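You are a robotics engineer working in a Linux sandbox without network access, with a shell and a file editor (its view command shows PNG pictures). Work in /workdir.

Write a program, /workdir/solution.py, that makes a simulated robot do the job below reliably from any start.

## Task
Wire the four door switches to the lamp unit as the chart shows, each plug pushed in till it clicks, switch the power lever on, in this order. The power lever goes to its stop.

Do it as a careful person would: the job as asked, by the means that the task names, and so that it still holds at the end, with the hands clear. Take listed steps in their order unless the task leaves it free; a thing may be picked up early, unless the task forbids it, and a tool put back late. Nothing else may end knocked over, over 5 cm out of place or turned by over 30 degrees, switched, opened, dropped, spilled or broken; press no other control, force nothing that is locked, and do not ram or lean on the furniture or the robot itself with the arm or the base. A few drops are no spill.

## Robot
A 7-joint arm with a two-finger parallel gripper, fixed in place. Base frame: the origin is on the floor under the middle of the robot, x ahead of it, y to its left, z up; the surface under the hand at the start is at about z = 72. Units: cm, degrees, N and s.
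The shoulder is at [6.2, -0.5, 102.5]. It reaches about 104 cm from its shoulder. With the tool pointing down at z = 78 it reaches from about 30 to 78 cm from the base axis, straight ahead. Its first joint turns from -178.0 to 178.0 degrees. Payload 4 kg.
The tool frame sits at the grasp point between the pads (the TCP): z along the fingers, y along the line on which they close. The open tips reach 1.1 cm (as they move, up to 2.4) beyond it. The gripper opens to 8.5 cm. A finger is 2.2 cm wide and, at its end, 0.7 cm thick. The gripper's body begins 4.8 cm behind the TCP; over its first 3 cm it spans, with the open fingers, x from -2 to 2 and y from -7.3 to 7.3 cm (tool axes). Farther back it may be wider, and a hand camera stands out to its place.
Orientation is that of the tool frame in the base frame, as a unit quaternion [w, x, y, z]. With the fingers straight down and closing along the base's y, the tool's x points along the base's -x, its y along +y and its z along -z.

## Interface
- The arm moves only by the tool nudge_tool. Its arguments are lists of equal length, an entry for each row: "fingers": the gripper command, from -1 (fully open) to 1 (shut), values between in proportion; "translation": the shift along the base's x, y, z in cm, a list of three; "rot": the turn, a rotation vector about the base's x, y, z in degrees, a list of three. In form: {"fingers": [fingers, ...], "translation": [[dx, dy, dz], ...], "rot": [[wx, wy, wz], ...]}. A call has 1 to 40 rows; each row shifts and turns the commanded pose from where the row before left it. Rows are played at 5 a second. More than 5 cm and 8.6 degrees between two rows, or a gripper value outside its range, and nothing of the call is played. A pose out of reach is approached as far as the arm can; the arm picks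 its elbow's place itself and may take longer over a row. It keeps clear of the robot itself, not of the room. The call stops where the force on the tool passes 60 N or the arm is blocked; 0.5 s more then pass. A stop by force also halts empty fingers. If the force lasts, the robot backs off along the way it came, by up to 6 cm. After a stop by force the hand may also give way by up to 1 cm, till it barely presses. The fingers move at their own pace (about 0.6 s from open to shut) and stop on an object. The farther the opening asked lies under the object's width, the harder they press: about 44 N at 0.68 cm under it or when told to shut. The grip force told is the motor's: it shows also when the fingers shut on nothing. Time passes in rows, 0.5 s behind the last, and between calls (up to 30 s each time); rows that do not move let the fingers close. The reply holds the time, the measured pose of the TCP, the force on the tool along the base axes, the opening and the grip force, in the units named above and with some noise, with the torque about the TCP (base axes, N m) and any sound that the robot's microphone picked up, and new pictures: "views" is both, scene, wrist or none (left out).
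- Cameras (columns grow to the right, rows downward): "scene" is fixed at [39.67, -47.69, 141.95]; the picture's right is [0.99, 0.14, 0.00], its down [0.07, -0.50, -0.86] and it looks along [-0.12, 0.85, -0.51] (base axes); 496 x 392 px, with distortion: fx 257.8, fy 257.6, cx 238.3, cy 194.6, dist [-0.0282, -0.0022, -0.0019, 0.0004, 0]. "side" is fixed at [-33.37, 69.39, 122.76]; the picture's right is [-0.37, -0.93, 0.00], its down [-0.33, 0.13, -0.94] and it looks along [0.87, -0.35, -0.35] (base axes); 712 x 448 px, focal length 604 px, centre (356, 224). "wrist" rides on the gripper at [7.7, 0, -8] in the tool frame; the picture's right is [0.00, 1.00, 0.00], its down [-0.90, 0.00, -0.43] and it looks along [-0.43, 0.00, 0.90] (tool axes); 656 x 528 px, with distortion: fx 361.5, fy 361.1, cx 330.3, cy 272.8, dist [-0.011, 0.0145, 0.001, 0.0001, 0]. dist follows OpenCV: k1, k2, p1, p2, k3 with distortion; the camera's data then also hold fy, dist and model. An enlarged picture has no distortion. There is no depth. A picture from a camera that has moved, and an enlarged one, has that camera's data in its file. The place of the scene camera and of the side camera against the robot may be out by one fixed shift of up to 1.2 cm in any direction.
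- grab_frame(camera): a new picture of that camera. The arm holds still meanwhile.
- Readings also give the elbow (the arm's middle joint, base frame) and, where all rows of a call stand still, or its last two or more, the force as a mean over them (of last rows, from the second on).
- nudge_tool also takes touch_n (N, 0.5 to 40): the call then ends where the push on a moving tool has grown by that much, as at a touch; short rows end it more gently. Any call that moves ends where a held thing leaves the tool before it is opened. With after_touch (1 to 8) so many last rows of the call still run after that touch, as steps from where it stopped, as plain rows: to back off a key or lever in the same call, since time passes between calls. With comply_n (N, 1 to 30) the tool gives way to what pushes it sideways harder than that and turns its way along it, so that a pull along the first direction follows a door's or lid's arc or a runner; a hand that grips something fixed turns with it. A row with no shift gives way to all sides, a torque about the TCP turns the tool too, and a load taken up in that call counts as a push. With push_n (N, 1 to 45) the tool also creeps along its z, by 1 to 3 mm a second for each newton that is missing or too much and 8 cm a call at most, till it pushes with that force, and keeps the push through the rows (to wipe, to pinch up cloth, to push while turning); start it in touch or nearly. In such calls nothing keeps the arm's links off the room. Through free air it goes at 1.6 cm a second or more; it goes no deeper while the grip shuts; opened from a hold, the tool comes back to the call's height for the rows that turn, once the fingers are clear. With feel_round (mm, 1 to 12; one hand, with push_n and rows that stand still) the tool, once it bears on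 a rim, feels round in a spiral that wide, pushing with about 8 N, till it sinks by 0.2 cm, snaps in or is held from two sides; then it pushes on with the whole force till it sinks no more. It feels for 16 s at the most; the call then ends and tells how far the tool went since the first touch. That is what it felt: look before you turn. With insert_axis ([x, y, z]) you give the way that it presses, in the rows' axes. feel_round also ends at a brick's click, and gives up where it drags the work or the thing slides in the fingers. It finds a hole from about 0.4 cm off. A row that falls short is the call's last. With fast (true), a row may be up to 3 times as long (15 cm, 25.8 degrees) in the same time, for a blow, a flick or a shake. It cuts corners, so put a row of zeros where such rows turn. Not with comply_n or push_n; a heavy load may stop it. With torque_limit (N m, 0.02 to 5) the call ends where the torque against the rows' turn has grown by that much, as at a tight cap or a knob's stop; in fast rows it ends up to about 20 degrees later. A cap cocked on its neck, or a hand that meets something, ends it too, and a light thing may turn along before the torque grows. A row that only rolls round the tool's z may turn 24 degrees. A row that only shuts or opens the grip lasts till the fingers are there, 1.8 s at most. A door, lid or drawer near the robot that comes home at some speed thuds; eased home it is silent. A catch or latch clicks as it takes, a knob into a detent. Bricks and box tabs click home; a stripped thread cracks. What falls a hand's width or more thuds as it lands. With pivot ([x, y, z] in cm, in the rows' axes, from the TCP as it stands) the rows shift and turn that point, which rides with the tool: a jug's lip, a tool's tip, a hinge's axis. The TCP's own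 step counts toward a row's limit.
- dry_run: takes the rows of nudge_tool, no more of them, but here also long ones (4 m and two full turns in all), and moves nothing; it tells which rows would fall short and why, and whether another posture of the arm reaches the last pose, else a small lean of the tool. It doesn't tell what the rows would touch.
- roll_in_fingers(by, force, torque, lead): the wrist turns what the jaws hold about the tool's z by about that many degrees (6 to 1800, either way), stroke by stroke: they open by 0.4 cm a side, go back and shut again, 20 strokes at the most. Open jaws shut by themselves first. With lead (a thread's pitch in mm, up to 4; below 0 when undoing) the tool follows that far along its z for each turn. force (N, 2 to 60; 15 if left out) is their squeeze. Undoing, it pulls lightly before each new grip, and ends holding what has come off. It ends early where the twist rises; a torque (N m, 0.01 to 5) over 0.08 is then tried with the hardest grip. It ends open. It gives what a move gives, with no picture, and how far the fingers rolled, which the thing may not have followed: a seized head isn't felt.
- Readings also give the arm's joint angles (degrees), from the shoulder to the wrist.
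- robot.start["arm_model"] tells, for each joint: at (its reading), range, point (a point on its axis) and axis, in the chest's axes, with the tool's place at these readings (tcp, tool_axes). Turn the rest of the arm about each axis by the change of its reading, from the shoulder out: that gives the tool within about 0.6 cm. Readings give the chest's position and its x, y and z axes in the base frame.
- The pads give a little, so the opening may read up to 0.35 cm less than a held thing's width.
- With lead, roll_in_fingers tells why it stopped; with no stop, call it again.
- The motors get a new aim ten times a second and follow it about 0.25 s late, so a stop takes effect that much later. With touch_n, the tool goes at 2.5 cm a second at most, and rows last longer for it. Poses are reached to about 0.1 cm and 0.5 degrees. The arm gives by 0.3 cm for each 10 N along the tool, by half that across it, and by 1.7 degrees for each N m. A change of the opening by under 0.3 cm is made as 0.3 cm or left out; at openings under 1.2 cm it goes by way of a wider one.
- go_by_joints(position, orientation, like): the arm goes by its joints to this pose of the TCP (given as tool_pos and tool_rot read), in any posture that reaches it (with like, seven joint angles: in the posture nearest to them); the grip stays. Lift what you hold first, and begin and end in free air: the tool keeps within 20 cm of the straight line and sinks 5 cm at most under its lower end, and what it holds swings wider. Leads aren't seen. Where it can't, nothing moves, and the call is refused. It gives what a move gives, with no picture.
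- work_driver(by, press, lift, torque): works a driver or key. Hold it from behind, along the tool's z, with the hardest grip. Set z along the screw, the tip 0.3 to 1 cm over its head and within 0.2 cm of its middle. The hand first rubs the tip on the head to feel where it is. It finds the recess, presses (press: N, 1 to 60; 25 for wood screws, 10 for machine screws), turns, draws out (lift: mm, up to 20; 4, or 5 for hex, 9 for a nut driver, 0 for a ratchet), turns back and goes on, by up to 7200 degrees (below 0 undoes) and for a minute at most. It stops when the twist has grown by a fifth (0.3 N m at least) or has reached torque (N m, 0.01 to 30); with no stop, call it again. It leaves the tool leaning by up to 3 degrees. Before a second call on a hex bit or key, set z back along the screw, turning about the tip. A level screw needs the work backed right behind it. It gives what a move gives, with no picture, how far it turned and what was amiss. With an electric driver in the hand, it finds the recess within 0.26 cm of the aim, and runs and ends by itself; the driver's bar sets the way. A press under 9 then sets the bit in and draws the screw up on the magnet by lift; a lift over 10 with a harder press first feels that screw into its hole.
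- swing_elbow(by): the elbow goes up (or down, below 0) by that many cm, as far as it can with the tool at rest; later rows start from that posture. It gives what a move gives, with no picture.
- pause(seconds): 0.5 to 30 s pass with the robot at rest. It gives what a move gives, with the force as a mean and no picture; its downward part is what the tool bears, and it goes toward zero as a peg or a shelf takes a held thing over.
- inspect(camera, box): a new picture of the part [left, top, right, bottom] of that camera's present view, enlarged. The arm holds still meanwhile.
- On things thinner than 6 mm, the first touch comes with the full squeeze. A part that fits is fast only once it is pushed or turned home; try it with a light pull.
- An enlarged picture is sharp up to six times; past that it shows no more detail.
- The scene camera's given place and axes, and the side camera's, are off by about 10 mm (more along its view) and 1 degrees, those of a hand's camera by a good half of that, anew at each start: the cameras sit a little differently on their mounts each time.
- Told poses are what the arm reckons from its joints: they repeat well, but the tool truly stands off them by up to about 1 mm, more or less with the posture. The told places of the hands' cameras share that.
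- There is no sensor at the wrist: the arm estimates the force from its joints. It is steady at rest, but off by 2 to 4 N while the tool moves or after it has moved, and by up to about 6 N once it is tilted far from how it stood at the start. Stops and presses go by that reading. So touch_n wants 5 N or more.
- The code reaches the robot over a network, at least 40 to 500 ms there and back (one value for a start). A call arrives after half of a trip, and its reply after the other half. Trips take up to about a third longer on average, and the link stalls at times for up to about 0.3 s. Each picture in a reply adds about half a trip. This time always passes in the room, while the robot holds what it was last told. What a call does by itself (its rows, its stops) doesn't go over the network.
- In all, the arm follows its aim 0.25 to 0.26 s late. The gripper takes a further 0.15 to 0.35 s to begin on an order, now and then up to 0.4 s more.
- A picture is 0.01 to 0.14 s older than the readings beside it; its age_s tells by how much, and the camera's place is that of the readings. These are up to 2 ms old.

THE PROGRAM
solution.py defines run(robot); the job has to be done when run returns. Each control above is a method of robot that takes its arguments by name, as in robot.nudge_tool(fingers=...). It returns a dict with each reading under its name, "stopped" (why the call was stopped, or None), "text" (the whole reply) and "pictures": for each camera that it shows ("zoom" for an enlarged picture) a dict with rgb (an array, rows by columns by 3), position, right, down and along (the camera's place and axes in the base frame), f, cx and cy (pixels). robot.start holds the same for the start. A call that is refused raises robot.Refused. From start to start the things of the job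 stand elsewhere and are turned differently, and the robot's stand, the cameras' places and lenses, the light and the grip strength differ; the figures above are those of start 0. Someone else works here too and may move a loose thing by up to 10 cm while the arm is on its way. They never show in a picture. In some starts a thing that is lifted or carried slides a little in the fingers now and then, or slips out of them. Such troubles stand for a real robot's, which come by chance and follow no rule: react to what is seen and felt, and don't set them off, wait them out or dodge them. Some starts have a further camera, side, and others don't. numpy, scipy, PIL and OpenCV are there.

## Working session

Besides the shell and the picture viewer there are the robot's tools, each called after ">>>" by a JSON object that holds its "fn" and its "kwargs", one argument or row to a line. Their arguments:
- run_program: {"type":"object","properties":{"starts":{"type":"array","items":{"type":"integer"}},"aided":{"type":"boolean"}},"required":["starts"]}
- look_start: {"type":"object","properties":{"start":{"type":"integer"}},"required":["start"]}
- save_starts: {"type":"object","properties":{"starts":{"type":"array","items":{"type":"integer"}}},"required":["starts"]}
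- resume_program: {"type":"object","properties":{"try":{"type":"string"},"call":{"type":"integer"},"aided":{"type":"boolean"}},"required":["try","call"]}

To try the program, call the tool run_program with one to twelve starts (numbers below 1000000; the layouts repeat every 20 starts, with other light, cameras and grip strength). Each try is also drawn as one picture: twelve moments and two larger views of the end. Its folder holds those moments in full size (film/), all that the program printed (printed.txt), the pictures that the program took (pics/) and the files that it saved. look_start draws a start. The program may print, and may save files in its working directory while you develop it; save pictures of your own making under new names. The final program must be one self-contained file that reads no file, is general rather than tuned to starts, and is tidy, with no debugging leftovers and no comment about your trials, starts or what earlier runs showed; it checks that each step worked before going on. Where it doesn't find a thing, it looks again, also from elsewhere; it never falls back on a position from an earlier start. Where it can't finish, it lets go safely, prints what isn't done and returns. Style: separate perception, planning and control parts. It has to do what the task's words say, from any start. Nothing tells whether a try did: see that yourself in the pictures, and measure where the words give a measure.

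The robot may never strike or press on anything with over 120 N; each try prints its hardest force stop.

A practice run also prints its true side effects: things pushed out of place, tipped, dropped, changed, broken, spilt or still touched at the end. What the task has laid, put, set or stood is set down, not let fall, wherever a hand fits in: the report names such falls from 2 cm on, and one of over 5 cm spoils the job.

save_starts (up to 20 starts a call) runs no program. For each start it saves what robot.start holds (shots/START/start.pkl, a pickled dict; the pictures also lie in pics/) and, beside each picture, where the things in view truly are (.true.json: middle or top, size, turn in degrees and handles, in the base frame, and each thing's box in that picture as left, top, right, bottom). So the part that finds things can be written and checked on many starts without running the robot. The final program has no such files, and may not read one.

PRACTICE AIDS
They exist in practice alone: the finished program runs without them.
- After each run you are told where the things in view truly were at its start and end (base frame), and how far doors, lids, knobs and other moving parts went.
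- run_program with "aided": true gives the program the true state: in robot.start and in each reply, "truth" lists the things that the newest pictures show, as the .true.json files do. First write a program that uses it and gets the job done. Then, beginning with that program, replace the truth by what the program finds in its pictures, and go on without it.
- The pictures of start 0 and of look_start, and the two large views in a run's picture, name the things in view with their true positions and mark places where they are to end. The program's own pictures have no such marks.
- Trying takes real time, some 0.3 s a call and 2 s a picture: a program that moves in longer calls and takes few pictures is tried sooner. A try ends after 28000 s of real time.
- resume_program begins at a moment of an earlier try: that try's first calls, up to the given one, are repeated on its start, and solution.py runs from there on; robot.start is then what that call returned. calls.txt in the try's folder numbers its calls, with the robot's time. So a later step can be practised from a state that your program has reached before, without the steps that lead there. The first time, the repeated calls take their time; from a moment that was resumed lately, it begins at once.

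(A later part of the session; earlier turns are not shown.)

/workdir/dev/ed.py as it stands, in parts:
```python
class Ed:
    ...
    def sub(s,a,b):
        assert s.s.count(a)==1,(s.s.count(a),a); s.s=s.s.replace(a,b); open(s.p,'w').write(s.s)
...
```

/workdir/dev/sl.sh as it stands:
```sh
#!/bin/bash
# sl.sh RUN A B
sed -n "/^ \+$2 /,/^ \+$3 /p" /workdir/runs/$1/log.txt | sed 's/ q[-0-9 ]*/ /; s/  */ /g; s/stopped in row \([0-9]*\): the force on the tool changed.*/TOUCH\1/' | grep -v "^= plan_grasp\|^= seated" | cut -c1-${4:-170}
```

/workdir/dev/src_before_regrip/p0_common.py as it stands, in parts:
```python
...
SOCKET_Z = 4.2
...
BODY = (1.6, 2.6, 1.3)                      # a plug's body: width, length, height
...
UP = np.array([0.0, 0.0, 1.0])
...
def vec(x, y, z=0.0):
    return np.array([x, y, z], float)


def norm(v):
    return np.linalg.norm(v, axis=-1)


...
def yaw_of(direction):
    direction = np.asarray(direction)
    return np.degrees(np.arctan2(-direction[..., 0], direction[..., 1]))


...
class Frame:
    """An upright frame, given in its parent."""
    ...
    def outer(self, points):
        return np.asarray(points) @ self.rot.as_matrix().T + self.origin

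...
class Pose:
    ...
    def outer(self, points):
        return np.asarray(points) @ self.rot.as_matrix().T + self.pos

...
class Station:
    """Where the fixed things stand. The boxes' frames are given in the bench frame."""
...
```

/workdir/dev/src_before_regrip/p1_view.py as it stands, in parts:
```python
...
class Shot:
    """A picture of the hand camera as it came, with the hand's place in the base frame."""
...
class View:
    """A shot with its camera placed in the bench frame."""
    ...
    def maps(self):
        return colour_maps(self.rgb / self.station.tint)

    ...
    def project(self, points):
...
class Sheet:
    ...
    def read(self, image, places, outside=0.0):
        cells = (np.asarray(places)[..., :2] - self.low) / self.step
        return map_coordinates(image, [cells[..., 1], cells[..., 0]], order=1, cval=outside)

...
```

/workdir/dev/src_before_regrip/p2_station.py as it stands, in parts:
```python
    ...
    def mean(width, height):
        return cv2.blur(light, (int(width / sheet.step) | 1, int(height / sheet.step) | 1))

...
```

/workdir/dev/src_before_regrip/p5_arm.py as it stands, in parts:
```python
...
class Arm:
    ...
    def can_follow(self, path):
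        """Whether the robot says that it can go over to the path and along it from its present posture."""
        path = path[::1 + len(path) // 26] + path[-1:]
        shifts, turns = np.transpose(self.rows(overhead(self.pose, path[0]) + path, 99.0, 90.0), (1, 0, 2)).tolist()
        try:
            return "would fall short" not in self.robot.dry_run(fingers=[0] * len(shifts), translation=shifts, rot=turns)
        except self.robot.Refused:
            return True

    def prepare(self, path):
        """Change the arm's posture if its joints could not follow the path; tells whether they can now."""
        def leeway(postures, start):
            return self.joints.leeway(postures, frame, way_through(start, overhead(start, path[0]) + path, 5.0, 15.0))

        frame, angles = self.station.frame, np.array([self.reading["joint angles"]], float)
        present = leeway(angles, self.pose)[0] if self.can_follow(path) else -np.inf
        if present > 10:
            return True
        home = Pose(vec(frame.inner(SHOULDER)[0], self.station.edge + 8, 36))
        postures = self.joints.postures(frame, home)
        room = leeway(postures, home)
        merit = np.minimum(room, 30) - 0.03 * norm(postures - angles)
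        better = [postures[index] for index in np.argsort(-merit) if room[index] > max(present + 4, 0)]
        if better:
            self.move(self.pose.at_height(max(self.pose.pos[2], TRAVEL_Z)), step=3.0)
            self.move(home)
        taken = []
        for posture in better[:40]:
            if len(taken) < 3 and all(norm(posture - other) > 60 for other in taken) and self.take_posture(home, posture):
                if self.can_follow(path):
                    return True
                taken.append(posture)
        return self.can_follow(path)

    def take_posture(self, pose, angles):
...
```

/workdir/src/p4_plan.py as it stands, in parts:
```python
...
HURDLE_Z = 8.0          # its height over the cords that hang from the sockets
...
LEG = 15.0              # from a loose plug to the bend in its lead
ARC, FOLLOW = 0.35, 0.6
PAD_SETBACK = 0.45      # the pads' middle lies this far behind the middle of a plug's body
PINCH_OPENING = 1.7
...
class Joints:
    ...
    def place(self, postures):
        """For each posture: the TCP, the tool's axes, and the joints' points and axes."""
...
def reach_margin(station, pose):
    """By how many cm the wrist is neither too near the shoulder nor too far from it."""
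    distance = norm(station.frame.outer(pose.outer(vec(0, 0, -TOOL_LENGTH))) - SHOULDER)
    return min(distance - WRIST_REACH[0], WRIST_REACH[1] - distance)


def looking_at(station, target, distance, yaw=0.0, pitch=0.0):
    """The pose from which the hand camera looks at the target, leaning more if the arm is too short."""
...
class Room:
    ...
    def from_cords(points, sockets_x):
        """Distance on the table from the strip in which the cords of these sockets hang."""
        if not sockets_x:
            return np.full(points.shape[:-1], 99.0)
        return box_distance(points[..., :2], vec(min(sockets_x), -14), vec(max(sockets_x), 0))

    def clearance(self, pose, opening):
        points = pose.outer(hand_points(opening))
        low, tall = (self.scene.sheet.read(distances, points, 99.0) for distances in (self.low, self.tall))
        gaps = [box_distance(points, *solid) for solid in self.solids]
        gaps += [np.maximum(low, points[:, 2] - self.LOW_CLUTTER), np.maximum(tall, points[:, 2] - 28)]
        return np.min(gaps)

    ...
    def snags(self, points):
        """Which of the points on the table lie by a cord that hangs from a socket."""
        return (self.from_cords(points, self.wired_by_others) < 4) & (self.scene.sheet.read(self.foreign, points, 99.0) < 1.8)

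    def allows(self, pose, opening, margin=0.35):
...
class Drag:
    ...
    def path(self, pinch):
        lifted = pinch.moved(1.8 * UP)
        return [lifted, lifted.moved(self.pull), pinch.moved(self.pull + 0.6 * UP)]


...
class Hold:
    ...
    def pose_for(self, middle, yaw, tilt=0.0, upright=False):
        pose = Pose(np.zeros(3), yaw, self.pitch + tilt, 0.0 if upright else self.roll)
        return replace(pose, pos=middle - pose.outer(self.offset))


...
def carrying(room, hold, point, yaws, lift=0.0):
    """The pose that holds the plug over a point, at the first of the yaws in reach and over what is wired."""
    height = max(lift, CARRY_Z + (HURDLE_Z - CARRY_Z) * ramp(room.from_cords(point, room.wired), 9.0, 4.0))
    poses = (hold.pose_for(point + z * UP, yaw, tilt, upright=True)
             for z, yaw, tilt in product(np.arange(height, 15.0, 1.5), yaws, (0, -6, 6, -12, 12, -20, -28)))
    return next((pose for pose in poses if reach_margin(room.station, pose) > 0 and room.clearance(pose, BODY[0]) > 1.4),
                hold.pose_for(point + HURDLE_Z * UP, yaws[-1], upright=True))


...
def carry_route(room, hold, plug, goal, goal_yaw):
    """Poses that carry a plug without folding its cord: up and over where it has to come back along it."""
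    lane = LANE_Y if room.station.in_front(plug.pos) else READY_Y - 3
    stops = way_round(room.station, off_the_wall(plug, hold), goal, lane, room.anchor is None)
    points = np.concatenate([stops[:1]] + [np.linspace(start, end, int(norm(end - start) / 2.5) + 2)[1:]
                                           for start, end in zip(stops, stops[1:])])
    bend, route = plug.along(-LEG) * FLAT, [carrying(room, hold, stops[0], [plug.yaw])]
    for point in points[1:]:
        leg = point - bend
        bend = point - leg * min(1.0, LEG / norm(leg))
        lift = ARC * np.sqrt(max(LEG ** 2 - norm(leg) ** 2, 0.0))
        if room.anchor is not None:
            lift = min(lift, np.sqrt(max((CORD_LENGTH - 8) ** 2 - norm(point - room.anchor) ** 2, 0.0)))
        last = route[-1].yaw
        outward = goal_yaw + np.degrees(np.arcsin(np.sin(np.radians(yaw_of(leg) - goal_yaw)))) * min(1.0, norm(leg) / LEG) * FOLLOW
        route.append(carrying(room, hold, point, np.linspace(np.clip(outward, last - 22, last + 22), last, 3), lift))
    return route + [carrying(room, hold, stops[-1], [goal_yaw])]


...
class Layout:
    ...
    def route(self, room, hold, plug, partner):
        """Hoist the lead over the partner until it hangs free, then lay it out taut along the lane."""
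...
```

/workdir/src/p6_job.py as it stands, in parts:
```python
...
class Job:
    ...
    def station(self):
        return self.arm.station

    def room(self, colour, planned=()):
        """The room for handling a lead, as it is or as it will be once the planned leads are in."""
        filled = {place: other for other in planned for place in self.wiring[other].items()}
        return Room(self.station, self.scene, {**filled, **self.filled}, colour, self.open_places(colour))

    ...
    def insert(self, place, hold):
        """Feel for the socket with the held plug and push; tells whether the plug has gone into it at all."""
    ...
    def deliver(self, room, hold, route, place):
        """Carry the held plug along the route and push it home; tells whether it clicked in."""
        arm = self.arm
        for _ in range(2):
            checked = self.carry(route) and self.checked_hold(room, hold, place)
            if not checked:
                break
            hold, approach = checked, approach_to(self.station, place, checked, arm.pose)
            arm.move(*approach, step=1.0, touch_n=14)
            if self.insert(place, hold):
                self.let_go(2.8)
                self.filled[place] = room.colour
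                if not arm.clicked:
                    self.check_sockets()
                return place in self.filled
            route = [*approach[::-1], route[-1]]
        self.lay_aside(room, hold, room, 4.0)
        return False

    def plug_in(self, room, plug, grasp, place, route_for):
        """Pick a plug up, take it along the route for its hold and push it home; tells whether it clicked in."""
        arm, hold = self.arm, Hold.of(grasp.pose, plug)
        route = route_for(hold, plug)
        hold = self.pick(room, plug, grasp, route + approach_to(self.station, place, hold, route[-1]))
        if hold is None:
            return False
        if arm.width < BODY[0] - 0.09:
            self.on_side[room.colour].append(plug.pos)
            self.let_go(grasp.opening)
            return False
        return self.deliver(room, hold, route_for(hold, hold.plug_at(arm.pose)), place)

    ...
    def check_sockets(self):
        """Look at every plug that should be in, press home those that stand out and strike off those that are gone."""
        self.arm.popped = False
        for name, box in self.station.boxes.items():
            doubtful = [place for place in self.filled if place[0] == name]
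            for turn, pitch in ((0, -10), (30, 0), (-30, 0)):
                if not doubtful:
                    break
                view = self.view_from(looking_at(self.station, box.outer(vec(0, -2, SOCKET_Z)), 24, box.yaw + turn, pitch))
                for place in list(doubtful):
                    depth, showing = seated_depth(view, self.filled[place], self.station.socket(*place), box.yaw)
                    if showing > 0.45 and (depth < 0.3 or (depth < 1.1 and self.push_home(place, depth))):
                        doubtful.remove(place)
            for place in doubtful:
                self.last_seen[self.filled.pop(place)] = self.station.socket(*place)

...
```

```bash
cd /workdir; python3 - <<'E'
import sys; sys.path.insert(0,'dev')
from ed import Ed
e=Ed('src/p4_plan.py')
e.sub("ARC, FOLLOW = 0.35, 0.6\n","""ARCH = 0.35             # how high a plug goes over its own cord, as a share of the height that keeps it taut
FOLLOW = 0.6            # how far a carried plug turns with its cord
""")
e.sub("lift = ARC * np","lift = ARCH * np")
e.sub("""        return (self.from_cords(points, self.wired_by_others) < 4) & (self.scene.sheet.read(self.foreign, points, 99.0) < 1.8)
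""","""        near_cord = self.scene.sheet.read(self.foreign, points, 99.0) < 1.8
        return near_cord & (self.from_cords(points, self.wired_by_others) < 4)
""")
e.sub("""    return next((pose for pose in poses if reach_margin(room.station, pose) > 0 and room.clearance(pose, BODY[0]) > 1.4),
                hold.pose_for(point + HURDLE_Z * UP, yaws[-1], upright=True))
""","""    clear = (pose for pose in poses if reach_margin(room.station, pose) > 0 and room.clearance(pose, BODY[0]) > 1.4)
    return next(clear, hold.pose_for(point + HURDLE_Z * UP, yaws[-1], upright=True))
""")
e.sub("""        last = route[-1].yaw
        outward = goal_yaw + np.degrees(np.arcsin(np.sin(np.radians(yaw_of(leg) - goal_yaw)))) * min(1.0, norm(leg) / LEG) * FOLLOW
""","""        last, slant = route[-1].yaw, np.degrees(np.arcsin(np.sin(np.radians(yaw_of(leg) - goal_yaw))))
        outward = goal_yaw + FOLLOW * slant * min(1.0, norm(leg) / LEG)
""")
e=Ed('src/p5_arm.py')
e.sub("""            return "would fall short" not in self.robot.dry_run(fingers=[0] * len(shifts), translation=shifts, rot=turns)
        except self.robot.Refused:
            return True
""","""            reply = self.robot.dry_run(fingers=[0] * len(shifts), translation=shifts, rot=turns)
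        except self.robot.Refused:
            return True
        return "would fall short" not in reply
""")
e.sub("""            if len(taken) < 3 and all(norm(posture - other) > 60 for other in taken) and self.take_posture(home, posture):
""","""            untried = len(taken) < 3 and all(norm(posture - other) > 60 for other in taken)
            if untried and self.take_posture(home, posture):
""")
e=Ed('src/p6_job.py')
e.sub("""            doubtful = [place for place in self.filled if place[0] == name]
""","""            doubtful, front = [place for place in self.filled if place[0] == name], box.outer(vec(0, -2, SOCKET_Z))
""")
e.sub("looking_at(self.station, box.outer(vec(0, -2, SOCKET_Z)), 24","looking_at(self.station, front, 24")
e.sub('"""Carry the held plug along the route and push it home; tells whether it clicked in."""','"""Carry the held plug along the route and push it home; tells whether it is in."""')
e.sub('''"""Pick a plug up, take it along the route for its hold and push it home; tells whether it clicked in."""''','''"""Pick a plug up, take it along the route for its hold and push it home; tells whether it is in."""''')
E
awk 'length>120{print FILENAME":"FNR": "length}' src/*.py; dev/build.sh; grep -n "dry_run" -A3 dev/debug.py | head; grep -h "DRY" runs/038*/log.txt | head -2
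```

```text
2152 solution.py
23:            if name=='dry_run':
24-                if 'would fall short' in o: _L('! DRY',o['text'][18:70].replace(' ','_'))
25-                return o
26-            _D.n+=1
! DRY row_2,_3,_4,_5_(row_2:_joint_7_at_its_end_(1_is_at_t
! DRY row_3,_4,_5,_6,_7,_8,_9,_10,_11,_12,_13,_14,_15,_16_
```

>>> {"fn": "run_program", "kwargs": {
  "starts": [61,66,68,70,72,74],
  "aided": true
}}

```text
start 61: the program ran to its end; ended at 680 s after 234 calls; force stops 0; side effects: none; picture: runs/039_start61/film.png
truly, at the start (base frame, cm): green test lead middle [52.1, 29.7, 72.2]; green plug middle [58.7, 40.1, 72.6], turned -56.0 degrees; green plug middle [61.3, 36.3, 72.6], turned -56.0 degrees; red test lead middle [16.5, 39.1, 72.2]; red plug middle [9.2, 48.6, 72.6], turned 27.0 degrees; red plug middle [13.3, 50.7, 72.6], turned 27.0 degrees; white test lead middle [32.2, 28.3, 72.2]; white plug middle [36.5, 17.2, 72.6], turned -170.0 degrees; white plug middle [32.0, 16.4, 72.6], turned -170.0 degrees; yellow test lead middle [16.0, 63.5, 72.2]; yellow plug middle [25.3, 71.3, 72.6], turned -69.0 degrees; yellow plug middle [27.0, 67.0, 72.6], turned -69.0 degrees; power lever middle [40.0, 33.9, 81.1], turned to -22.0 degrees (shut -22.0, open 22.0)
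truly, at the end (base frame, cm): green test lead middle [21.7, 35.2, 74.4]; green plug middle [18.6, 51.1, 76.2], turned -45.0 degrees; green plug middle [37.0, 32.7, 76.2], turned -45.0 degrees; red test lead middle [26.6, 32.4, 73.9]; red plug middle [21.4, 48.3, 76.2], turned -45.0 degrees; red plug middle [42.6, 27.1, 76.2], turned -45.0 degrees; white test lead middle [27.5, 36.6, 73.5]; white plug middle [34.2, 35.6, 76.2], turned -45.0 degrees; white plug middle [24.3, 45.5, 76.2], turned -45.0 degrees; yellow test lead middle [26.7, 28.2, 73.8]; yellow plug middle [27.1, 42.6, 76.2], turned -45.0 degrees; yellow plug middle [39.8, 29.9, 76.2], turned -45.0 degrees; power lever middle [40.9, 32.9, 81.1], turned to 22.0 degrees (shut -22.0, open 22.0); scrap tray middle [57.3, 13.4, 74.0], turned -45.0 degrees; wiring chart middle [52.3, 69.2, 85.3], turned -40.0 degrees
truly, parts that move: power lever turns from -22 (shut) to 22 (open) degrees: -22 at the start, -22 to 22 on the way, 22 at the end
real 687 cpu 57

start 66: the program ran to its end; ended at 1125 s after 374 calls; force stops 0; side effects: none; picture: runs/039_start66/film.png
truly, at the start (base frame, cm): green test lead middle [60.1, 26.0, 72.2]; green plug middle [65.3, 34.0, 72.6], turned -13.0 degrees; green plug middle [69.7, 33.0, 72.6], turned -13.0 degrees; red test lead middle [12.9, 43.4, 72.2]; red plug middle [8.4, 54.5, 72.6], turned 11.0 degrees; red plug middle [12.9, 55.4, 72.6], turned 11.0 degrees; white test lead middle [30.7, 33.0, 72.2]; white plug middle [37.3, 23.1, 72.6], turned -157.0 degrees; white plug middle [33.1, 21.3, 72.6], turned -157.0 degrees; yellow test lead middle [20.3, 65.4, 72.2]; yellow plug middle [29.9, 72.8, 72.6], turned -71.0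 degrees; yellow plug middle [31.4, 68.5, 72.6], turned -71.0 degrees; power lever middle [43.5, 37.4, 81.1], turned to -22.0 degrees (shut -22.0, open 22.0); scrap tray middle [60.8, 17.0, 74.0], turned -45.0 degrees
truly, at the end (base frame, cm): green test lead middle [25.0, 39.9, 73.6]; green plug middle [22.1, 54.6, 76.2], turned -45.0 degrees; green plug middle [40.5, 36.3, 76.2], turned -45.0 degrees; red test lead middle [30.2, 35.8, 73.8]; red plug middle [25.0, 51.8, 76.2], turned -45.0 degrees; red plug middle [46.2, 30.6, 76.2], turned -45.0 degrees; white test lead middle [29.0, 37.8, 75.8]; white plug middle [37.7, 39.1, 76.2], turned -45.0 degrees; white plug middle [27.8, 49.0, 76.2], turned -45.0 degrees; yellow test lead middle [33.5, 36.6, 73.5]; yellow plug middle [43.3, 33.4, 76.2], turned -45.0 degrees; yellow plug middle [30.6, 46.2, 76.2], turned -45.0 degrees; power lever middle [44.5, 36.4, 81.1], turned to 22.0 degrees (shut -22.0, open 22.0); wiring chart middle [66.8, 59.9, 85.3], turned -38.0 degrees; scrap tray middle [60.8, 17.0, 74.0], turned -45.0 degrees
truly, parts that move: power lever turns from -22 (shut) to 22 (open) degrees: -22 at the start, -22 to 22 on the way, 22 at the end
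real 1082 cpu 88

start 68: the program ran to its end; ended at 763 s after 266 calls; force stops 0; side effects: none; picture: runs/039_start68/film.png
truly, at the start (base frame, cm): green test lead middle [55.8, -15.4, 72.2]; green plug middle [67.5, -13.0, 72.6], turned -90.0 degrees; green plug middle [67.5, -17.6, 72.6], turned -90.0 degrees; red test lead middle [54.1, 15.4, 72.2]; red plug middle [45.6, 23.8, 72.6], turned 34.0 degrees; red plug middle [49.4, 26.4, 72.6], turned 34.0 degrees; white test lead middle [54.9, 8.8, 72.4]; white plug middle [51.5, -2.8, 72.6], turned 148.0 degrees; white plug middle [47.6, -0.4, 72.6], turned 148.0 degrees; yellow test lead middle [58.1, 37.2, 72.2]; yellow plug middle [69.8, 39.2, 72.6], turned -91.0 degrees; yellow plug middle [69.7, 34.6, 72.6], turned -92.0 degrees; power lever middle [62.2, 0.7, 81.1], turned to -22.0 degrees (shut -22.0, open 22.0); round mirror knob middle [51.0, 43.5, 72.8], turned -90.0 degrees; green unlock button middle [50.5, 49.5, 73.0], turned -96.0 degrees
truly, at the end (base frame, cm): green test lead middle [50.2, 14.7, 74.2]; green plug middle [59.3, 28.0, 76.1], turned -90.0 degrees; green plug middle [59.3, 2.0, 76.2], turned -90.0 degrees; red test lead middle [51.6, 9.1, 73.9]; red plug middle [59.3, 24.0, 76.2], turned -90.0 degrees; red plug middle [59.3, -6.0, 76.2], turned -90.0 degrees; white test lead middle [48.4, 12.5, 73.6]; white plug middle [59.3, 20.0, 76.2], turned -90.0 degrees; white plug middle [59.3, 6.0, 76.2], turned -90.0 degrees; yellow test lead middle [48.7, 7.1, 74.0]; yellow plug middle [59.3, 16.0, 76.2], turned -90.0 degrees; yellow plug middle [59.3, -2.0, 76.2], turned -90.0 degrees; power lever middle [62.2, -0.7, 81.1], turned to 22.0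 degrees (shut -22.0, open 22.0); wiring chart middle [89.6, 2.2, 85.3], turned -89.0 degrees; scrap tray middle [60.0, -26.0, 74.0], turned -90.0 degrees
truly, parts that move: power lever turns from -22 (shut) to 22 (open) degrees: -22 at the start, -22 to 22 on the way, 22 at the end
real 744 cpu 64

start 70: the program ran to its end; ended at 781 s after 266 calls; force stops 0; side effects: none; picture: runs/039_start70/film.png
truly, at the start (base frame, cm): green test lead middle [53.9, 24.7, 72.2]; green plug middle [59.3, 34.9, 72.6], turned -31.0 degrees; green plug middle [63.3, 32.5, 72.6], turned -31.0 degrees; red test lead middle [23.3, 33.9, 72.2]; red plug middle [14.2, 41.7, 72.6], turned 39.0 degrees; red plug middle [17.8, 44.5, 72.6], turned 39.0 degrees; white test lead middle [33.1, 22.4, 72.2]; white plug middle [44.9, 23.7, 72.6], turned -95.0 degrees; white plug middle [44.5, 19.1, 72.6], turned -95.0 degrees; yellow test lead middle [22.9, 65.8, 72.2]; yellow plug middle [24.5, 77.2, 72.6], turned -11.0 degrees; yellow plug middle [29.0, 76.3, 72.6], turned -11.0 degrees; power lever middle [43.5, 37.4, 81.1], turned to -22.0 degrees (shut -22.0, open 22.0)
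truly, at the end (base frame, cm): green test lead middle [25.0, 39.1, 73.9]; green plug middle [22.1, 54.7, 76.2], turned -45.0 degrees; green plug middle [40.5, 36.3, 76.2], turned -45.0 degrees; red test lead middle [30.4, 36.6, 74.3]; red plug middle [46.2, 30.6, 76.2], turned -45.0 degrees; red plug middle [25.0, 51.8, 76.2], turned -45.0 degrees; white test lead middle [31.1, 40.9, 73.3]; white plug middle [37.7, 39.1, 76.2], turned -45.0 degrees; white plug middle [27.8, 49.0, 76.2], turned -45.0 degrees; yellow test lead middle [33.9, 36.9, 73.4]; yellow plug middle [43.3, 33.4, 76.2], turned -45.0 degrees; yellow plug middle [30.6, 46.2, 76.2], turned -45.0 degrees; power lever middle [44.5, 36.4, 81.1], turned to 22.0 degrees (shut -22.0, open 22.0); wiring chart middle [54.0, 66.3, 85.3], turned -47.0 degrees; scrap tray middle [60.8, 17.0, 74.0], turned -45.0 degrees
truly, parts that move: power lever turns from -22 (shut) to 22 (open) degrees: -22 at the start, -22 to 22 on the way, 22 at the end
real 750 cpu 63

start 72: the program ran to its end; ended at 737 s after 252 calls; force stops 0; side effects: none; picture: runs/039_start72/film.png
truly, at the start (base frame, cm): green test lead middle [61.1, 24.0, 72.2]; green plug middle [65.7, 34.6, 72.6], turned -26.0 degrees; green plug middle [69.8, 32.5, 72.6], turned -26.0 degrees; red test lead middle [33.1, 44.0, 72.2]; red plug middle [22.0, 48.3, 72.6], turned 58.0 degrees; red plug middle [24.4, 52.2, 72.6], turned 58.0 degrees; white test lead middle [43.7, 30.7, 72.2]; white plug middle [52.9, 23.1, 72.6], turned -141.0 degrees; white plug middle [49.3, 20.2, 72.6], turned -141.0 degrees; yellow test lead middle [25.9, 65.0, 72.2]; yellow plug middle [35.9, 72.0, 72.6], turned -74.0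 degrees; yellow plug middle [37.2, 67.6, 72.6], turned -74.0 degrees; power lever middle [50.6, 37.4, 81.1], turned to -22.0 degrees (shut -22.0, open 22.0)
truly, at the end (base frame, cm): green test lead middle [32.0, 39.1, 73.9]; green plug middle [29.2, 54.7, 76.2], turned -45.0 degrees; green plug middle [47.6, 36.3, 76.2], turned -45.0 degrees; red test lead middle [37.8, 37.3, 73.7]; red plug middle [32.0, 51.8, 76.2], turned -45.0 degrees; red plug middle [53.2, 30.6, 76.2], turned -45.0 degrees; white test lead middle [38.4, 41.6, 76.4]; white plug middle [44.8, 39.1, 76.2], turned -45.0 degrees; white plug middle [34.9, 49.0, 76.2], turned -45.0 degrees; yellow test lead middle [36.9, 32.1, 73.7]; yellow plug middle [37.7, 46.2, 76.2], turned -45.0 degrees; yellow plug middle [50.4, 33.4, 76.2], turned -45.0 degrees; power lever middle [51.5, 36.4, 81.1], turned to 22.0 degrees (shut -22.0, open 22.0); scrap tray middle [67.9, 17.0, 74.0], turned -45.0 degrees; wiring chart middle [61.4, 70.4, 85.3], turned -41.0 degrees
truly, parts that move: power lever turns from -22 (shut) to 22 (open) degrees: -22 at the start, -22 to 22 on the way, 22 at the end
real 706 cpu 58

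start 74: the program ran to its end; ended at 889 s after 305 calls; force stops 0; side effects: none; picture: runs/039_start74/film.png
truly, at the start (base frame, cm): green test lead middle [61.4, 26.8, 73.3]; green plug middle [67.4, 34.2, 72.6], turned -50.0 degrees; green plug middle [70.3, 30.7, 72.6], turned -50.0 degrees; red test lead middle [24.3, 43.6, 72.2]; red plug middle [16.7, 52.8, 72.6], turned 28.0 degrees; red plug middle [20.7, 55.0, 72.6], turned 28.0 degrees; white test lead middle [49.8, 30.9, 72.2]; white plug middle [58.7, 23.0, 72.6], turned -143.0 degrees; white plug middle [55.0, 20.2, 72.6], turned -143.0 degrees; yellow test lead middle [31.7, 66.3, 72.3]; yellow plug middle [41.6, 71.9, 72.6], turned -61.0 degrees; yellow plug middle [43.8, 67.8, 72.6], turned -61.0 degrees; power lever middle [54.1, 40.9, 81.1], turned to -22.0 degrees (shut -22.0, open 22.0)
truly, at the end (base frame, cm): green test lead middle [38.4, 45.3, 75.5]; green plug middle [51.1, 39.8, 76.2], turned -45.0 degrees; green plug middle [32.7, 58.2, 76.2], turned -45.0 degrees; red test lead middle [40.7, 39.4, 73.9]; red plug middle [35.6, 55.4, 76.2], turned -45.0 degrees; red plug middle [56.8, 34.1, 76.2], turned -45.0 degrees; white test lead middle [35.7, 39.8, 73.7]; white plug middle [38.4, 52.5, 76.2], turned -45.0 degrees; white plug middle [48.3, 42.6, 76.2], turned -45.0 degrees; yellow test lead middle [38.9, 38.0, 74.0]; yellow plug middle [41.2, 49.7, 76.2], turned -45.0 degrees; yellow plug middle [54.0, 37.0, 76.2], turned -45.0 degrees; power lever middle [55.1, 40.0, 81.1], turned to 22.0 degrees (shut -22.0, open 22.0); scrap tray middle [71.4, 20.5, 74.0], turned -45.0 degrees; wiring chart middle [71.1, 68.7, 85.3], turned -34.0 degrees
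truly, parts that move: power lever turns from -22 (shut) to 22 (open) degrees: -22 at the start, -22 to 22 on the way, 22 at the end
real 820 cpu 75
```

```bash
cd /workdir; python3 dev/summ.py 039_start{61,66,68,70,72,74} | sed 's/\[(\[[^L]*m[01]\.[0-9])\]//' | cut -c1-200; cat runs/039_start61/printed.txt | head
```

```text
##### 039_start61
 J@3 J@14
35 t87  L([11.0 -11.] t0) white INdoor2 heldp4.5r-2 OK
53 t176  white INlamp0 OK
69 t220  L([7.0 -11.] t0) red INdoor1 OK
87 t320  red INlamp3 OK
103 t362  ! DRY row_10_(row_10:_joint_5,_6_at_its_end_(1_is_at_the_s ! DRY row_10_(row_10:_joint_5,_6_at_its_end_(1_is_at_the_s ! NOPOSTURE L([-31. -11.] t0) yellow INlamp2 heldp9.0r0 OK
121 t464  yellow INdoor3 OK
137 t508  L([-33. -11.] t0) green INlamp1 heldp3.4r0 OK
157 t616  green INdoor0 OK check_sockets@177
##### 039_start66
 J@11
32 t87  J@35 L([10.9 -11.] t0) white INdoor2 heldp3.4r-0 OK J@55
57 t193  white INlamp0 heldp4.5r1 OK
73 t242  J@76 L([6.9 -11.] t0) red INdoor1 heldp5.6r-0 OK
94 t354  red INlamp3 J@97 OK
115 t407  L([12.9 -11.] t0) yellow INdoor3 heldp9.0r-2 OK
133 t518  yellow INlamp2 heldp-9.0r0 probes2 OK
155 t575  L([-33. -11.] t0) green INlamp1 heldp5.6r0 OK
173 t685  green INdoor0 OK check_sockets@195
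207 t777 [] start_over@207 L([-35. -11.] t0) POP@213 POP@214 check_sockets@226
228 t880  white INdoor2 pick:NO@236 plug_in:NO@236
   x 2
248 t936  start_over@248 J@251 L([12.9 -11.] t0) POP@257 J@272
274 t1053  white INlamp0 OK check_sockets@294
##### 039_start68
 J@3 J@16 move_aside@35 lay_aside@41 put_down@42
48 t123 
50 t128  L([10.0 -11.] t0) white INdoor2 OK
69 t221  white INlamp0 OK
86 t267  plan_grasp:NO@86 L([7.0 -11.] t0) red INdoor1 OK
105 t369  red INlamp3 OK
121 t412  roll-14 J@124 L([13.0 -11.] t0) yellow INdoor3 OK
146 t533  yellow INlamp2 OK
162 t576  roll8 roll-8 J@165 L([-33. -11.] t0) green INlamp1 probes2 OK
186 t694  green INdoor0 OK check_sockets@206
##### 039_start70
 J@3 J@14 move_aside@33 lay_aside@39 put_down@40
46 t120 
48 t127  J@51 L([11.0 -11.] t0) white INdoor2 OK J@72
74 t229  white INlamp0 OK
90 t276  J@93 L([7.0 -11.] t0) red INdoor1 OK
113 t389  red INlamp3 J@116 heldp-3.4r0 OK
133 t441  roll8 L([13.0 -11.] t0) yellow INdoor3 OK J@153
155 t561  yellow INlamp2 heldp-6.0r0 OK
171 t606  roll8 L([-33. -11.] t0) green INlamp1 OK
190 t713  green INdoor0 OK check_sockets@209
##### 039_start72
 J@3 ! DRY row_5_(row_5:_joint_7_at_its_end_(1_is_at_the_should J@14 J@26 J@37 roll-8
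41 t120  L([11. -11.] t0) white INdoor2 OK
59 t210  white INlamp0 J@62 OK
80 t262  roll-8 J@83 L([7. -11.] t0) red INdoor1 OK
102 t368  red INlamp3 OK
119 t411  roll-14 J@122 L([13. -11.] t0) yellow INdoor3 OK
140 t523  yellow INlamp2 J@143 OK
159 t570  roll8 L([-33. -11.] t0) green INlamp1 OK
177 t675  green INdoor0 OK check_sockets@195
##### 039_start74
 J@3 ! DRY row_2,_3,_4,_5_(row_2:_joint_7_at_its_end_(1_is_at_t J@14 J@28
38 t98  L([11. -11.] t0) white INdoor2 between_fingers@40 OK
58 t192  white INlamp0 OK
74 t238  J@77 L([7. -11.] t0) red INdoor1 OK
95 t348  red INlamp3 OK
115 t402  plan_grasp:NO@115 plan_grasp:NO@115 yellow Drag([-34.2 8.1 0.] y150 by [-0. -21. 0.]) ! DRY row_7,_8,_9_(row_7:_the_arm_would_meet_the_robot's_b J@120
128 t456  plan_grasp:NO@128 plan_grasp:NO@128 yellow Drag([-35.8 5.5 0.] y145 by [-0. -21. 0.])
143 t493  plan_grasp:NO@143 J@146 L([13. -11.] t0) yellow INdoor3 OK
165 t610  yellow INlamp2 J@168 OK
184 t662  roll8 roll-14 L([-33. -11.] t0) green INlamp1 heldp-0.4r-5 OK
202 t772  green INdoor0 insert:NO@229 probes5 OK check_sockets@242
real 687 cpu 57
```

View /workdir/runs/039_start66/film.png

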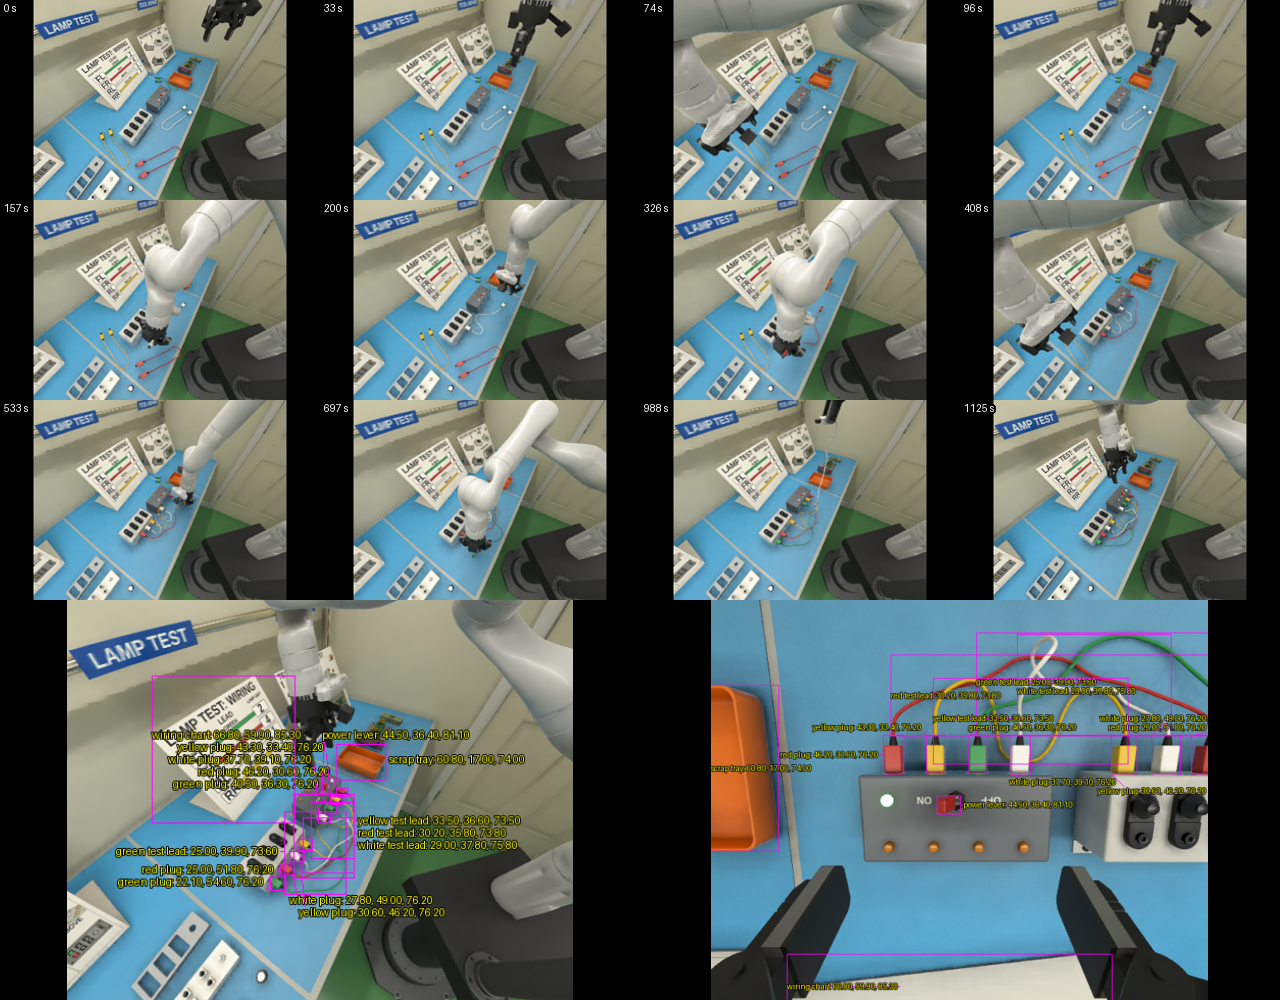

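```bash
cd /workdir; sed -n "/^ \+188 /,/^ \+196 /p" runs/039_start66/log.txt | sed 's/ q[-0-9 ]*/ /; s/  */ /g' | cut -c1-170;  sed -n "/^ \+214 /,/^ \+228 /p" runs/039_start66/log.txt | sed 's/ q[-0-9 ]*/ /; s/  */ /g' | grep -v "nudge" | cut -c1-170; cat dev/pics.py; ls runs/039_start66/c19*.pkl runs/039_start66/c18*.pkl
```

```text
 188 t732.6 nudge9 [-0.01 -2.16 18.08] y0 p-10.1 r0 F[-3 1 1] w8.51 g0 
 189 t733.6 nudge1 [ 0.01 -2.19 18.09] y0 p-10.0 r0 F[-2 1 1] w8.51 g0 {'views': 'wrist'} 
= seated_depth [-0.02, 0.30] | true w[-5.92 -1.17 4.16] -0/90h1.4 w[-19.92 -1.17 4.16] -0/90h1.4
= seated_depth [0.01, 0.81] | true r[-23.88 -1.17 4.16] -0/90h1.4 r[ 6.1 -1.18 4.16] -0/90h1.4
= seated_depth [0.05, 0.82] | true y[ 2.07 -1.25 4.16] -0/91h1.4 y[-15.96 -1.17 4.16] -0/90h1.4
= seated_depth [0.01, 0.80] | true g[-27.98 -1.16 4.16] -0/90h1.4 g[-1.96 -1.17 4.16] -0/90h1.4
 190 t736.3 nudge6 [ 1.27 -4.2 17.83] y30 p0.0 r-0 F[-1 2 0] w8.51 g0 
 191 t737.3 nudge1 [ 1.27 -4.19 17.8 ] y30 p0.0 r-0 F[-1 2 0] w8.51 g0 {'views': 'wrist'} 
= seated_depth [-0.06, 0.28] | true w[-5.92 -1.17 4.16] -0/90h1.4 w[-19.92 -1.17 4.16] -0/90h1.4
 192 t740.8 nudge10 [-1.32 -4.26 17.9 ] y-30 p-0.0 r-0 F[0 1 0] w8.51 g0 
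 193 t741.8 nudge1 [-1.31 -4.27 17.87] y-30 p-0.1 r0 F[0 1 0] w8.51 g0 {'views': 'wrist'} 
= seated_depth [-0.02, 0.28] | true w[-5.92 -1.17 4.16] -0/90h1.4 w[-19.92 -1.17 4.16] -0/90h1.4
 194 t744.7 nudge7 [-22.05 -2.2 17.95] y-0 p-10.0 r0 F[0 1 1] w8.51 g0 
 195 t745.7 nudge1 [-22.03 -2.19 17.97] y-0 p-10.0 r0 F[0 1 1] w8.51 g0 {'views': 'wrist'} 
= seated_depth [-0.02, 0.95] | true w[-5.92 -1.17 4.16] -0/90h1.4 w[-19.92 -1.17 4.16] -0/90h1.4
= seated_depth [0.01, 0.86] | true r[-23.88 -1.17 4.16] -0/90h1.4 r[ 6.1 -1.18 4.16] -0/90h1.4
= seated_depth [0.01, 0.82] | true y[ 2.07 -1.25 4.16] -0/91h1.4 y[-15.96 -1.17 4.16] -0/90h1.4
= seated_depth [-0.02, 0.73] | true g[-27.98 -1.16 4.16] -0/90h1.4 g[-1.96 -1.17 4.16] -0/90h1.4
= check_sockets None 
 196 t748.1 nudge5 [-10.96 -10.91 23.57] y-0 p-9.9 r0 F[-1 0 0] w8.51 g0 
= carry True 
 216 inspect 
= held_plug Plug([-6.29 -8.45 7.94] y-0 p0.0 r0 m0.00) | true w[-27.4 -10.97 1.06] 158/79h2.7 w[-6.14 -8.45 7.96] -1/90h1.3
= checked_hold Hold([-0.46 0. 2.15] p10.1 r-1) | true w[-27.4 -10.97 1.06] 158/79h2.7 w[-6.14 -8.45 7.96] -1/90h1.3
= insert True 
= start_over None | true w[-27.38 -10.98 1.06] 155/81h2.6 w[-5.92 -1.17 4.16] -0/90h1.4
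= seated_depth [0.01, 0.79] | true r[-23.88 -1.17 4.16] -0/90h1.4 r[ 6.1 -1.18 4.16] -0/90h1.4
= seated_depth [0.05, 0.83] | true y[ 2.07 -1.25 4.16] -0/91h1.4 y[-15.96 -1.17 4.16] -0/90h1.4
= seated_depth [-0.02, 0.79] | true g[-27.98 -1.16 4.16] -0/90h1.4 g[-1.96 -1.17 4.16] -0/90h1.4
= seated_depth [-0.02, 0.92] | true w[-27.38 -10.98 1.06] 155/81h2.6 w[-5.92 -1.17 4.16] -0/90h1.4
= seated_depth [0.05, 0.85] | true r[-23.88 -1.17 4.16] -0/90h1.4 r[ 6.1 -1.18 4.16] -0/90h1.4
= seated_depth [0.05, 0.82] | true y[ 2.07 -1.25 4.16] -0/91h1.4 y[-15.96 -1.17 4.16] -0/90h1.4
= seated_depth [0.01, 0.74] | true g[-27.98 -1.16 4.16] -0/90h1.4 g[-1.96 -1.17 4.16] -0/90h1.4
= check_sockets None 
import pickle,cv2,numpy as np,sys
run=sys.argv[1]; ns=[int(a) for a in sys.argv[2:]]; ims=[]
for n in ns:
    o=pickle.load(open(f'/workdir/runs/{run}/c{n:03d}.pkl','rb'))[0]; p=o['pictures']; im=cv2.resize((p.get('wrist') or p.get('zoom'))['rgb'][...,::-1].copy(),(492,396),interpolation=cv2.INTER_AREA)
    cv2.putText(im,str(n),(5,20),0,.7,(0,0,255),2); ims.append(im)
k=3 if len(ims)>4 else 2
while len(ims)%k: ims.append(ims[0]*0)
cv2.imwrite('/tmp/a.png',np.vstack([np.hstack(ims[i:i+k]) for i in range(0,len(ims),k)]))
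runs/039_start66/c181.pkl
runs/039_start66/c189.pkl
runs/039_start66/c191.pkl
runs/039_start66/c193.pkl
runs/039_start66/c195.pkl
runs/039_start66/c197.pkl
runs/039_start66/c199.pkl
```

```bash
cd /workdir; dev/sl.sh 039_start74 202 238 200
```

```text
 202 t772.5 nudge1 [-27.37 -10.83 23.48] y-0 p-9.9 r-0 F[1 0 1] w8.52 g0 {'views': 'wrist'} 
= search [Plug([-26.85 -10.64 0.65] y92 p0.0 r0 m0.96)] | true g[-1.89 -1.26 4.1 ] -0/90h1.4 g[-26.75 -10.66 0.7 ] 92/90h1.7
> plug_in green Plug([-26.85 -10.64 0.65] y92 p0.0 r0 m0.96) Grasp(Pose([-26.03 -10.61 2.71] y92 p10 r0) o3.0) [door, 0] 
 203 t779.2 nudge15 [-25.98 -10.64 14.91] y92 p9.8 r0 F[ 0 -1 2] w2.96 g0 
 204 t780.3 nudge1 [-25.97 -10.63 14.94] y92 p9.8 r0 F[ 0 -1 2] w2.96 g0 {'views': 'wrist'} 
= refine_plug Plug([-26.94 -10.72 0.65] y94 p0.0 r0 m0.98) | true g[-1.89 -1.26 4.1 ] -0/90h1.4 g[-26.75 -10.66 0.7 ] 92/90h1.7
= between_fingers False | true g[-1.89 -1.26 4.1 ] -0/90h1.4 g[-26.75 -10.66 0.7 ] 92/90h1.7
 205 t782.3 nudge3 [-26.17 -10.67 8.71] y93 p10.2 r0 F[1 0 2] w2.96 g0 
 206 t784.9 nudge5 [-26.08 -10.68 4.3 ] y94 p9.8 r-0 F[-1 -1 2] w2.96 g0 {'touch_n': 12} 
 207 t787.1 nudge7 [-26.13 -10.62 2.7 ] y94 p10.3 r0 F[ 0 -1 2] w2.96 g0 {'touch_n': 7} 
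= lower_onto -0.01 
 208 t789.0 nudge3 [-26.13 -10.6 2.75] y94 p10.3 r0 F[ 1 -2 3] w1.64 g31 
= pick Hold([-0.43 0. 2.21] p10.3 r0) | true g[-1.89 -1.26 4.1 ] -0/90h1.4 g[-26.75 -10.64 0.6 ] 94/88h1.5
> carry [Pose([-26.13 -10.56 10.1 ] y94 p10 r0), Pose([-27.22 -8.76 10.1 ] y72 p10 r0), Pose([-28. -9.32 10.1 ] y-0 p10 r0)]
 209 t795.6 nudge18 [-28. -9.21 10.04] y-0 p10.1 r-0 F[ 0 -1 0] w1.64 g32 {'touch_n': 14} 
= carry True 
 210 inspect 
= held_plug Plug([-28.03 -8.52 8.06] y-0 p-2.2 r-0 m0.00) | true g[-1.89 -1.26 4.1 ] -0/90h1.4 g[-27.91 -8.45 7.9 ] 1/88h1.5
= checked_hold Hold([-0.33 0. 2.07] p12.4 r0) | true g[-1.89 -1.26 4.1 ] -0/90h1.4 g[-27.91 -8.45 7.9 ] 1/88h1.5
 211 t802.5 nudge10 [-28. -4.33 6.11] y0 p12.2 r0 F[ 0 -1 2] w1.64 g32 {'touch_n': 14} 
 212 t803.5 nudge1 [-27.95 -3.74 6.22] y-0 p12.5 r0 F[ 1 -2 1] w1.64 g32 
 213 t804.5 nudge1 [-27.96 -3.76 6.2 ] y-0 p12.5 r0 F[ 1 -2 1] w1.64 g32 
 214 t808.0 nudge19 [-27.96 -3.05 6.22] y-0 p12.2 r0 F[ 0 -2 0] w1.64 g32 {'touch_n': 11} ['TOUCH13
 215 t809.9 nudge5 [-28. -3.92 6.25] y-0 p12.3 r0 F[1 0 0] w1.64 g32 
 216 t810.9 nudge1 [-28. -3.74 6.34] y0 p12.8 r1 F[ 0 -2 1] w1.64 g31 
 217 t814.4 nudge19 [-27.93 -3.02 6.24] y0 p12.3 r0 F[ 0 -3 1] w1.6 g32 {'touch_n': 11} ['TOUCH13
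 218 t816.1 nudge5 [-27.98 -3.88 6.3 ] y0 p12.4 r0 F[1 0 1] w1.6 g31 
 219 t817.2 nudge1 [-27.76 -3.8 6.15] y-0 p12.2 r1 F[0 0 2] w1.6 g31 
 220 t820.5 nudge19 [-27.93 -3.06 6.21] y-0 p12.2 r1 F[ 0 -3 1] w1.6 g32 {'touch_n': 11} ['TOUCH12
 221 t822.3 nudge5 [-27.77 -3.88 6.15] y-0 p12.2 r1 F[0 0 0] w1.6 g32 
 222 t823.3 nudge1 [-28.15 -3.81 6.12] y-0 p12.4 r0 F[ 0 -2 1] w1.6 g32 
 223 t824.4 nudge1 [-28.26 -3.87 6.15] y-0 p12.4 r0 F[ 0 -1 1] w1.6 g32 
 224 t825.4 nudge1 [-28.17 -3.71 6.16] y0 p12.9 r0 F[ 1 -1 1] w1.6 g31 
 225 t828.4 nudge19 [-28.28 -3.25 6.13] y0 p12.3 r0 F[ 0 -2 0] w1.6 g32 {'touch_n': 11} ['TOUCH11
 226 t830.0 nudge4 [-28.22 -4. 6.17] y-0 p12.8 r1 F[0 1 0] w1.6 g32 
 227 t831.2 nudge1 [-27.96 -3.78 5.92] y0 p12.2 r1 F[ 0 -2 1] w1.6 g32 
 228 t834.2 nudge19 [-27.99 -3.27 5.93] y0 p11.9 r0 F[-1 -3 2] w1.6 g32 {'touch_n': 11} ['TOUCH11
 229 t835.9 nudge4 [-27.91 -3.88 5.89] y0 p12.0 r0 F[0 0 0] w1.6 g32 
= insert False 
> carry [Pose([-27.98 -4.27 6.15] y-0 p12 r0), Pose([-27.98 -4.27 10.04] y-0 p12 r0), Pose([-28. -9.21 10.04] y-0 p10 r-0), Pose([-28. -9.32 10.1 ] y-0 p10 r0)]
 230 t840.7 nudge7 [-28.04 -9.28 10.18] y-0 p10.5 r0 F[ 0 -1 1] w1.6 g32 {'touch_n': 14} 
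= carry True 
 231 inspect 
= held_plug Plug([-28.1 -8.58 8.16] y-0 p-1.5 r0 m0.00) | true g[-1.89 -1.26 4.1 ] -0/90h1.4 g[-27.99 -8.52 8. ] -0/88h1.4
= checked_hold Hold([-0.32 0. 2.12] p12.0 r0) | true g[-1.89 -1.26 4.1 ] -0/90h1.4 g[-27.99 -8.52 8. ] -0/88h1.4
 232 t848.0 nudge11 [-27.95 -4.34 6.12] y-0 p12.0 r-0 F[ 0 -1 2] w1.6 g32 {'touch_n': 14} 
 233 t849.3 nudge1 [-28.05 -3.68 6.29] y0 p11.9 r0 F[ 0 -3 1] w1.6 g32 
 234 t850.3 nudge1 [-27.98 -3.78 6.17] y0 p11.9 r0 F[ 0 -1 2] w1.6 g32 
 235 t854.3 nudge19 [-27.99 -2.6 6.21] y0 p12.1 r-0 F[ 0 -2 1] w1.6 g32 {'touch_n': 11} ['TOUCH16
 236 t858.2 nudge27 [-28. -2.02 6.22] y-0 p11.5 r-0 F[ 2 -6 2] w1.6 g32 {'touch_n': 32} ['heard: snap', 'TOUCH15
= insert True 
 237 t860.1 nudge3 [-28.02 -1.95 6.21] y-0 p12.0 r-0 F[ 1 -2 1] w2.8 g0 
 238 t861.9 nudge5 [-28.05 -1.95 15. ] y0 p12.2 r-0 F[ 0 -1 1] w2.8 g0 
```

```bash
cd /workdir; cat > /tmp/v.py <<'E'
import sys,pickle,cv2,numpy as np
sys.path.insert(0,'/workdir'); import solution as S
def load(run,n):
    o,_,_,st=pickle.load(open(f'/workdir/runs/{run}/c{n:03d}.pkl','rb'))
    stn=S.Station(S.Frame(*st['frame']),{k:S.Frame(*v) for k,v in st['boxes'].items()},st['edge'],st['mount'],st['tint'])
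    shot=S.Shot(o['pictures']['wrist'],np.array(o['tool_pos']),S.Rot.from_quat(np.roll(o['tool_rot'],-1)),o['grip_width'])
    return S.View(shot,stn)
if __name__=='__main__':
    v=load('039_start66',189); print(v.station.tint)
    ims=[v.rgb[...,::-1]]+[cv2.cvtColor((np.clip(v.maps[k],0,1)*255).astype(np.uint8),cv2.COLOR_GRAY2BGR) for k in ('white','black','table')]
    cv2.imwrite('/tmp/a.png',np.vstack([np.hstack(ims[:2]),np.hstack(ims[2:])]))
    for n in (189,191,193):
        v=load('039_start66',n)
        for p in (S.vec(-6,-1.3,4.85),S.vec(-6,-3,4.5),S.vec(-6,3,7.2),S.vec(-11,-6,0)):
            x,y=v.project(p).round().astype(int); c=v.rgb[y-1:y+2,x-1:x+2].mean((0,1)); print(n,p,c.round(),[round(float(v.maps[k][y,x]),2) for k in ('light','white','black','table')])
E
python3 /tmp/v.py
```

```text
[1.02 1.   0.97]
189 [-6.   -1.3   4.85] [228. 223. 208.] [1.35, 1.0, 0.0, 0.0]
189 [-6.  -3.   4.5] [184. 150.  38.] [1.1, 0.0, 0.0, 0.0]
189 [-6.   3.   7.2] [109. 113. 114.] [0.71, 0.65, 0.19, 0.0]
189 [-11.  -6.   0.] [ 83. 114. 129.] [0.81, 0.0, 0.0, 1.0]
191 [-6.   -1.3   4.85] [227. 223. 211.] [1.4, 1.0, 0.0, 0.0]
191 [-6.  -3.   4.5] [196. 158.  39.] [1.21, 0.0, 0.0, 0.0]
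191 [-6.   3.   7.2] [102. 106. 106.] [0.68, 0.53, 0.34, 0.0]
191 [-11.  -6.   0.] [ 88. 121. 136.] [0.88, 0.0, 0.0, 1.0]
193 [-6.   -1.3   4.85] [237. 233. 221.] [1.4, 1.0, 0.0, 0.0]
193 [-6.  -3.   4.5] [210. 171.  41.] [1.25, 0.0, 0.0, 0.0]
193 [-6.   3.   7.2] [107. 113. 112.] [0.7, 0.59, 0.26, 0.0]
193 [-11.  -6.   0.] [ 84. 116. 133.] [0.83, 0.0, 0.0, 1.0]
```

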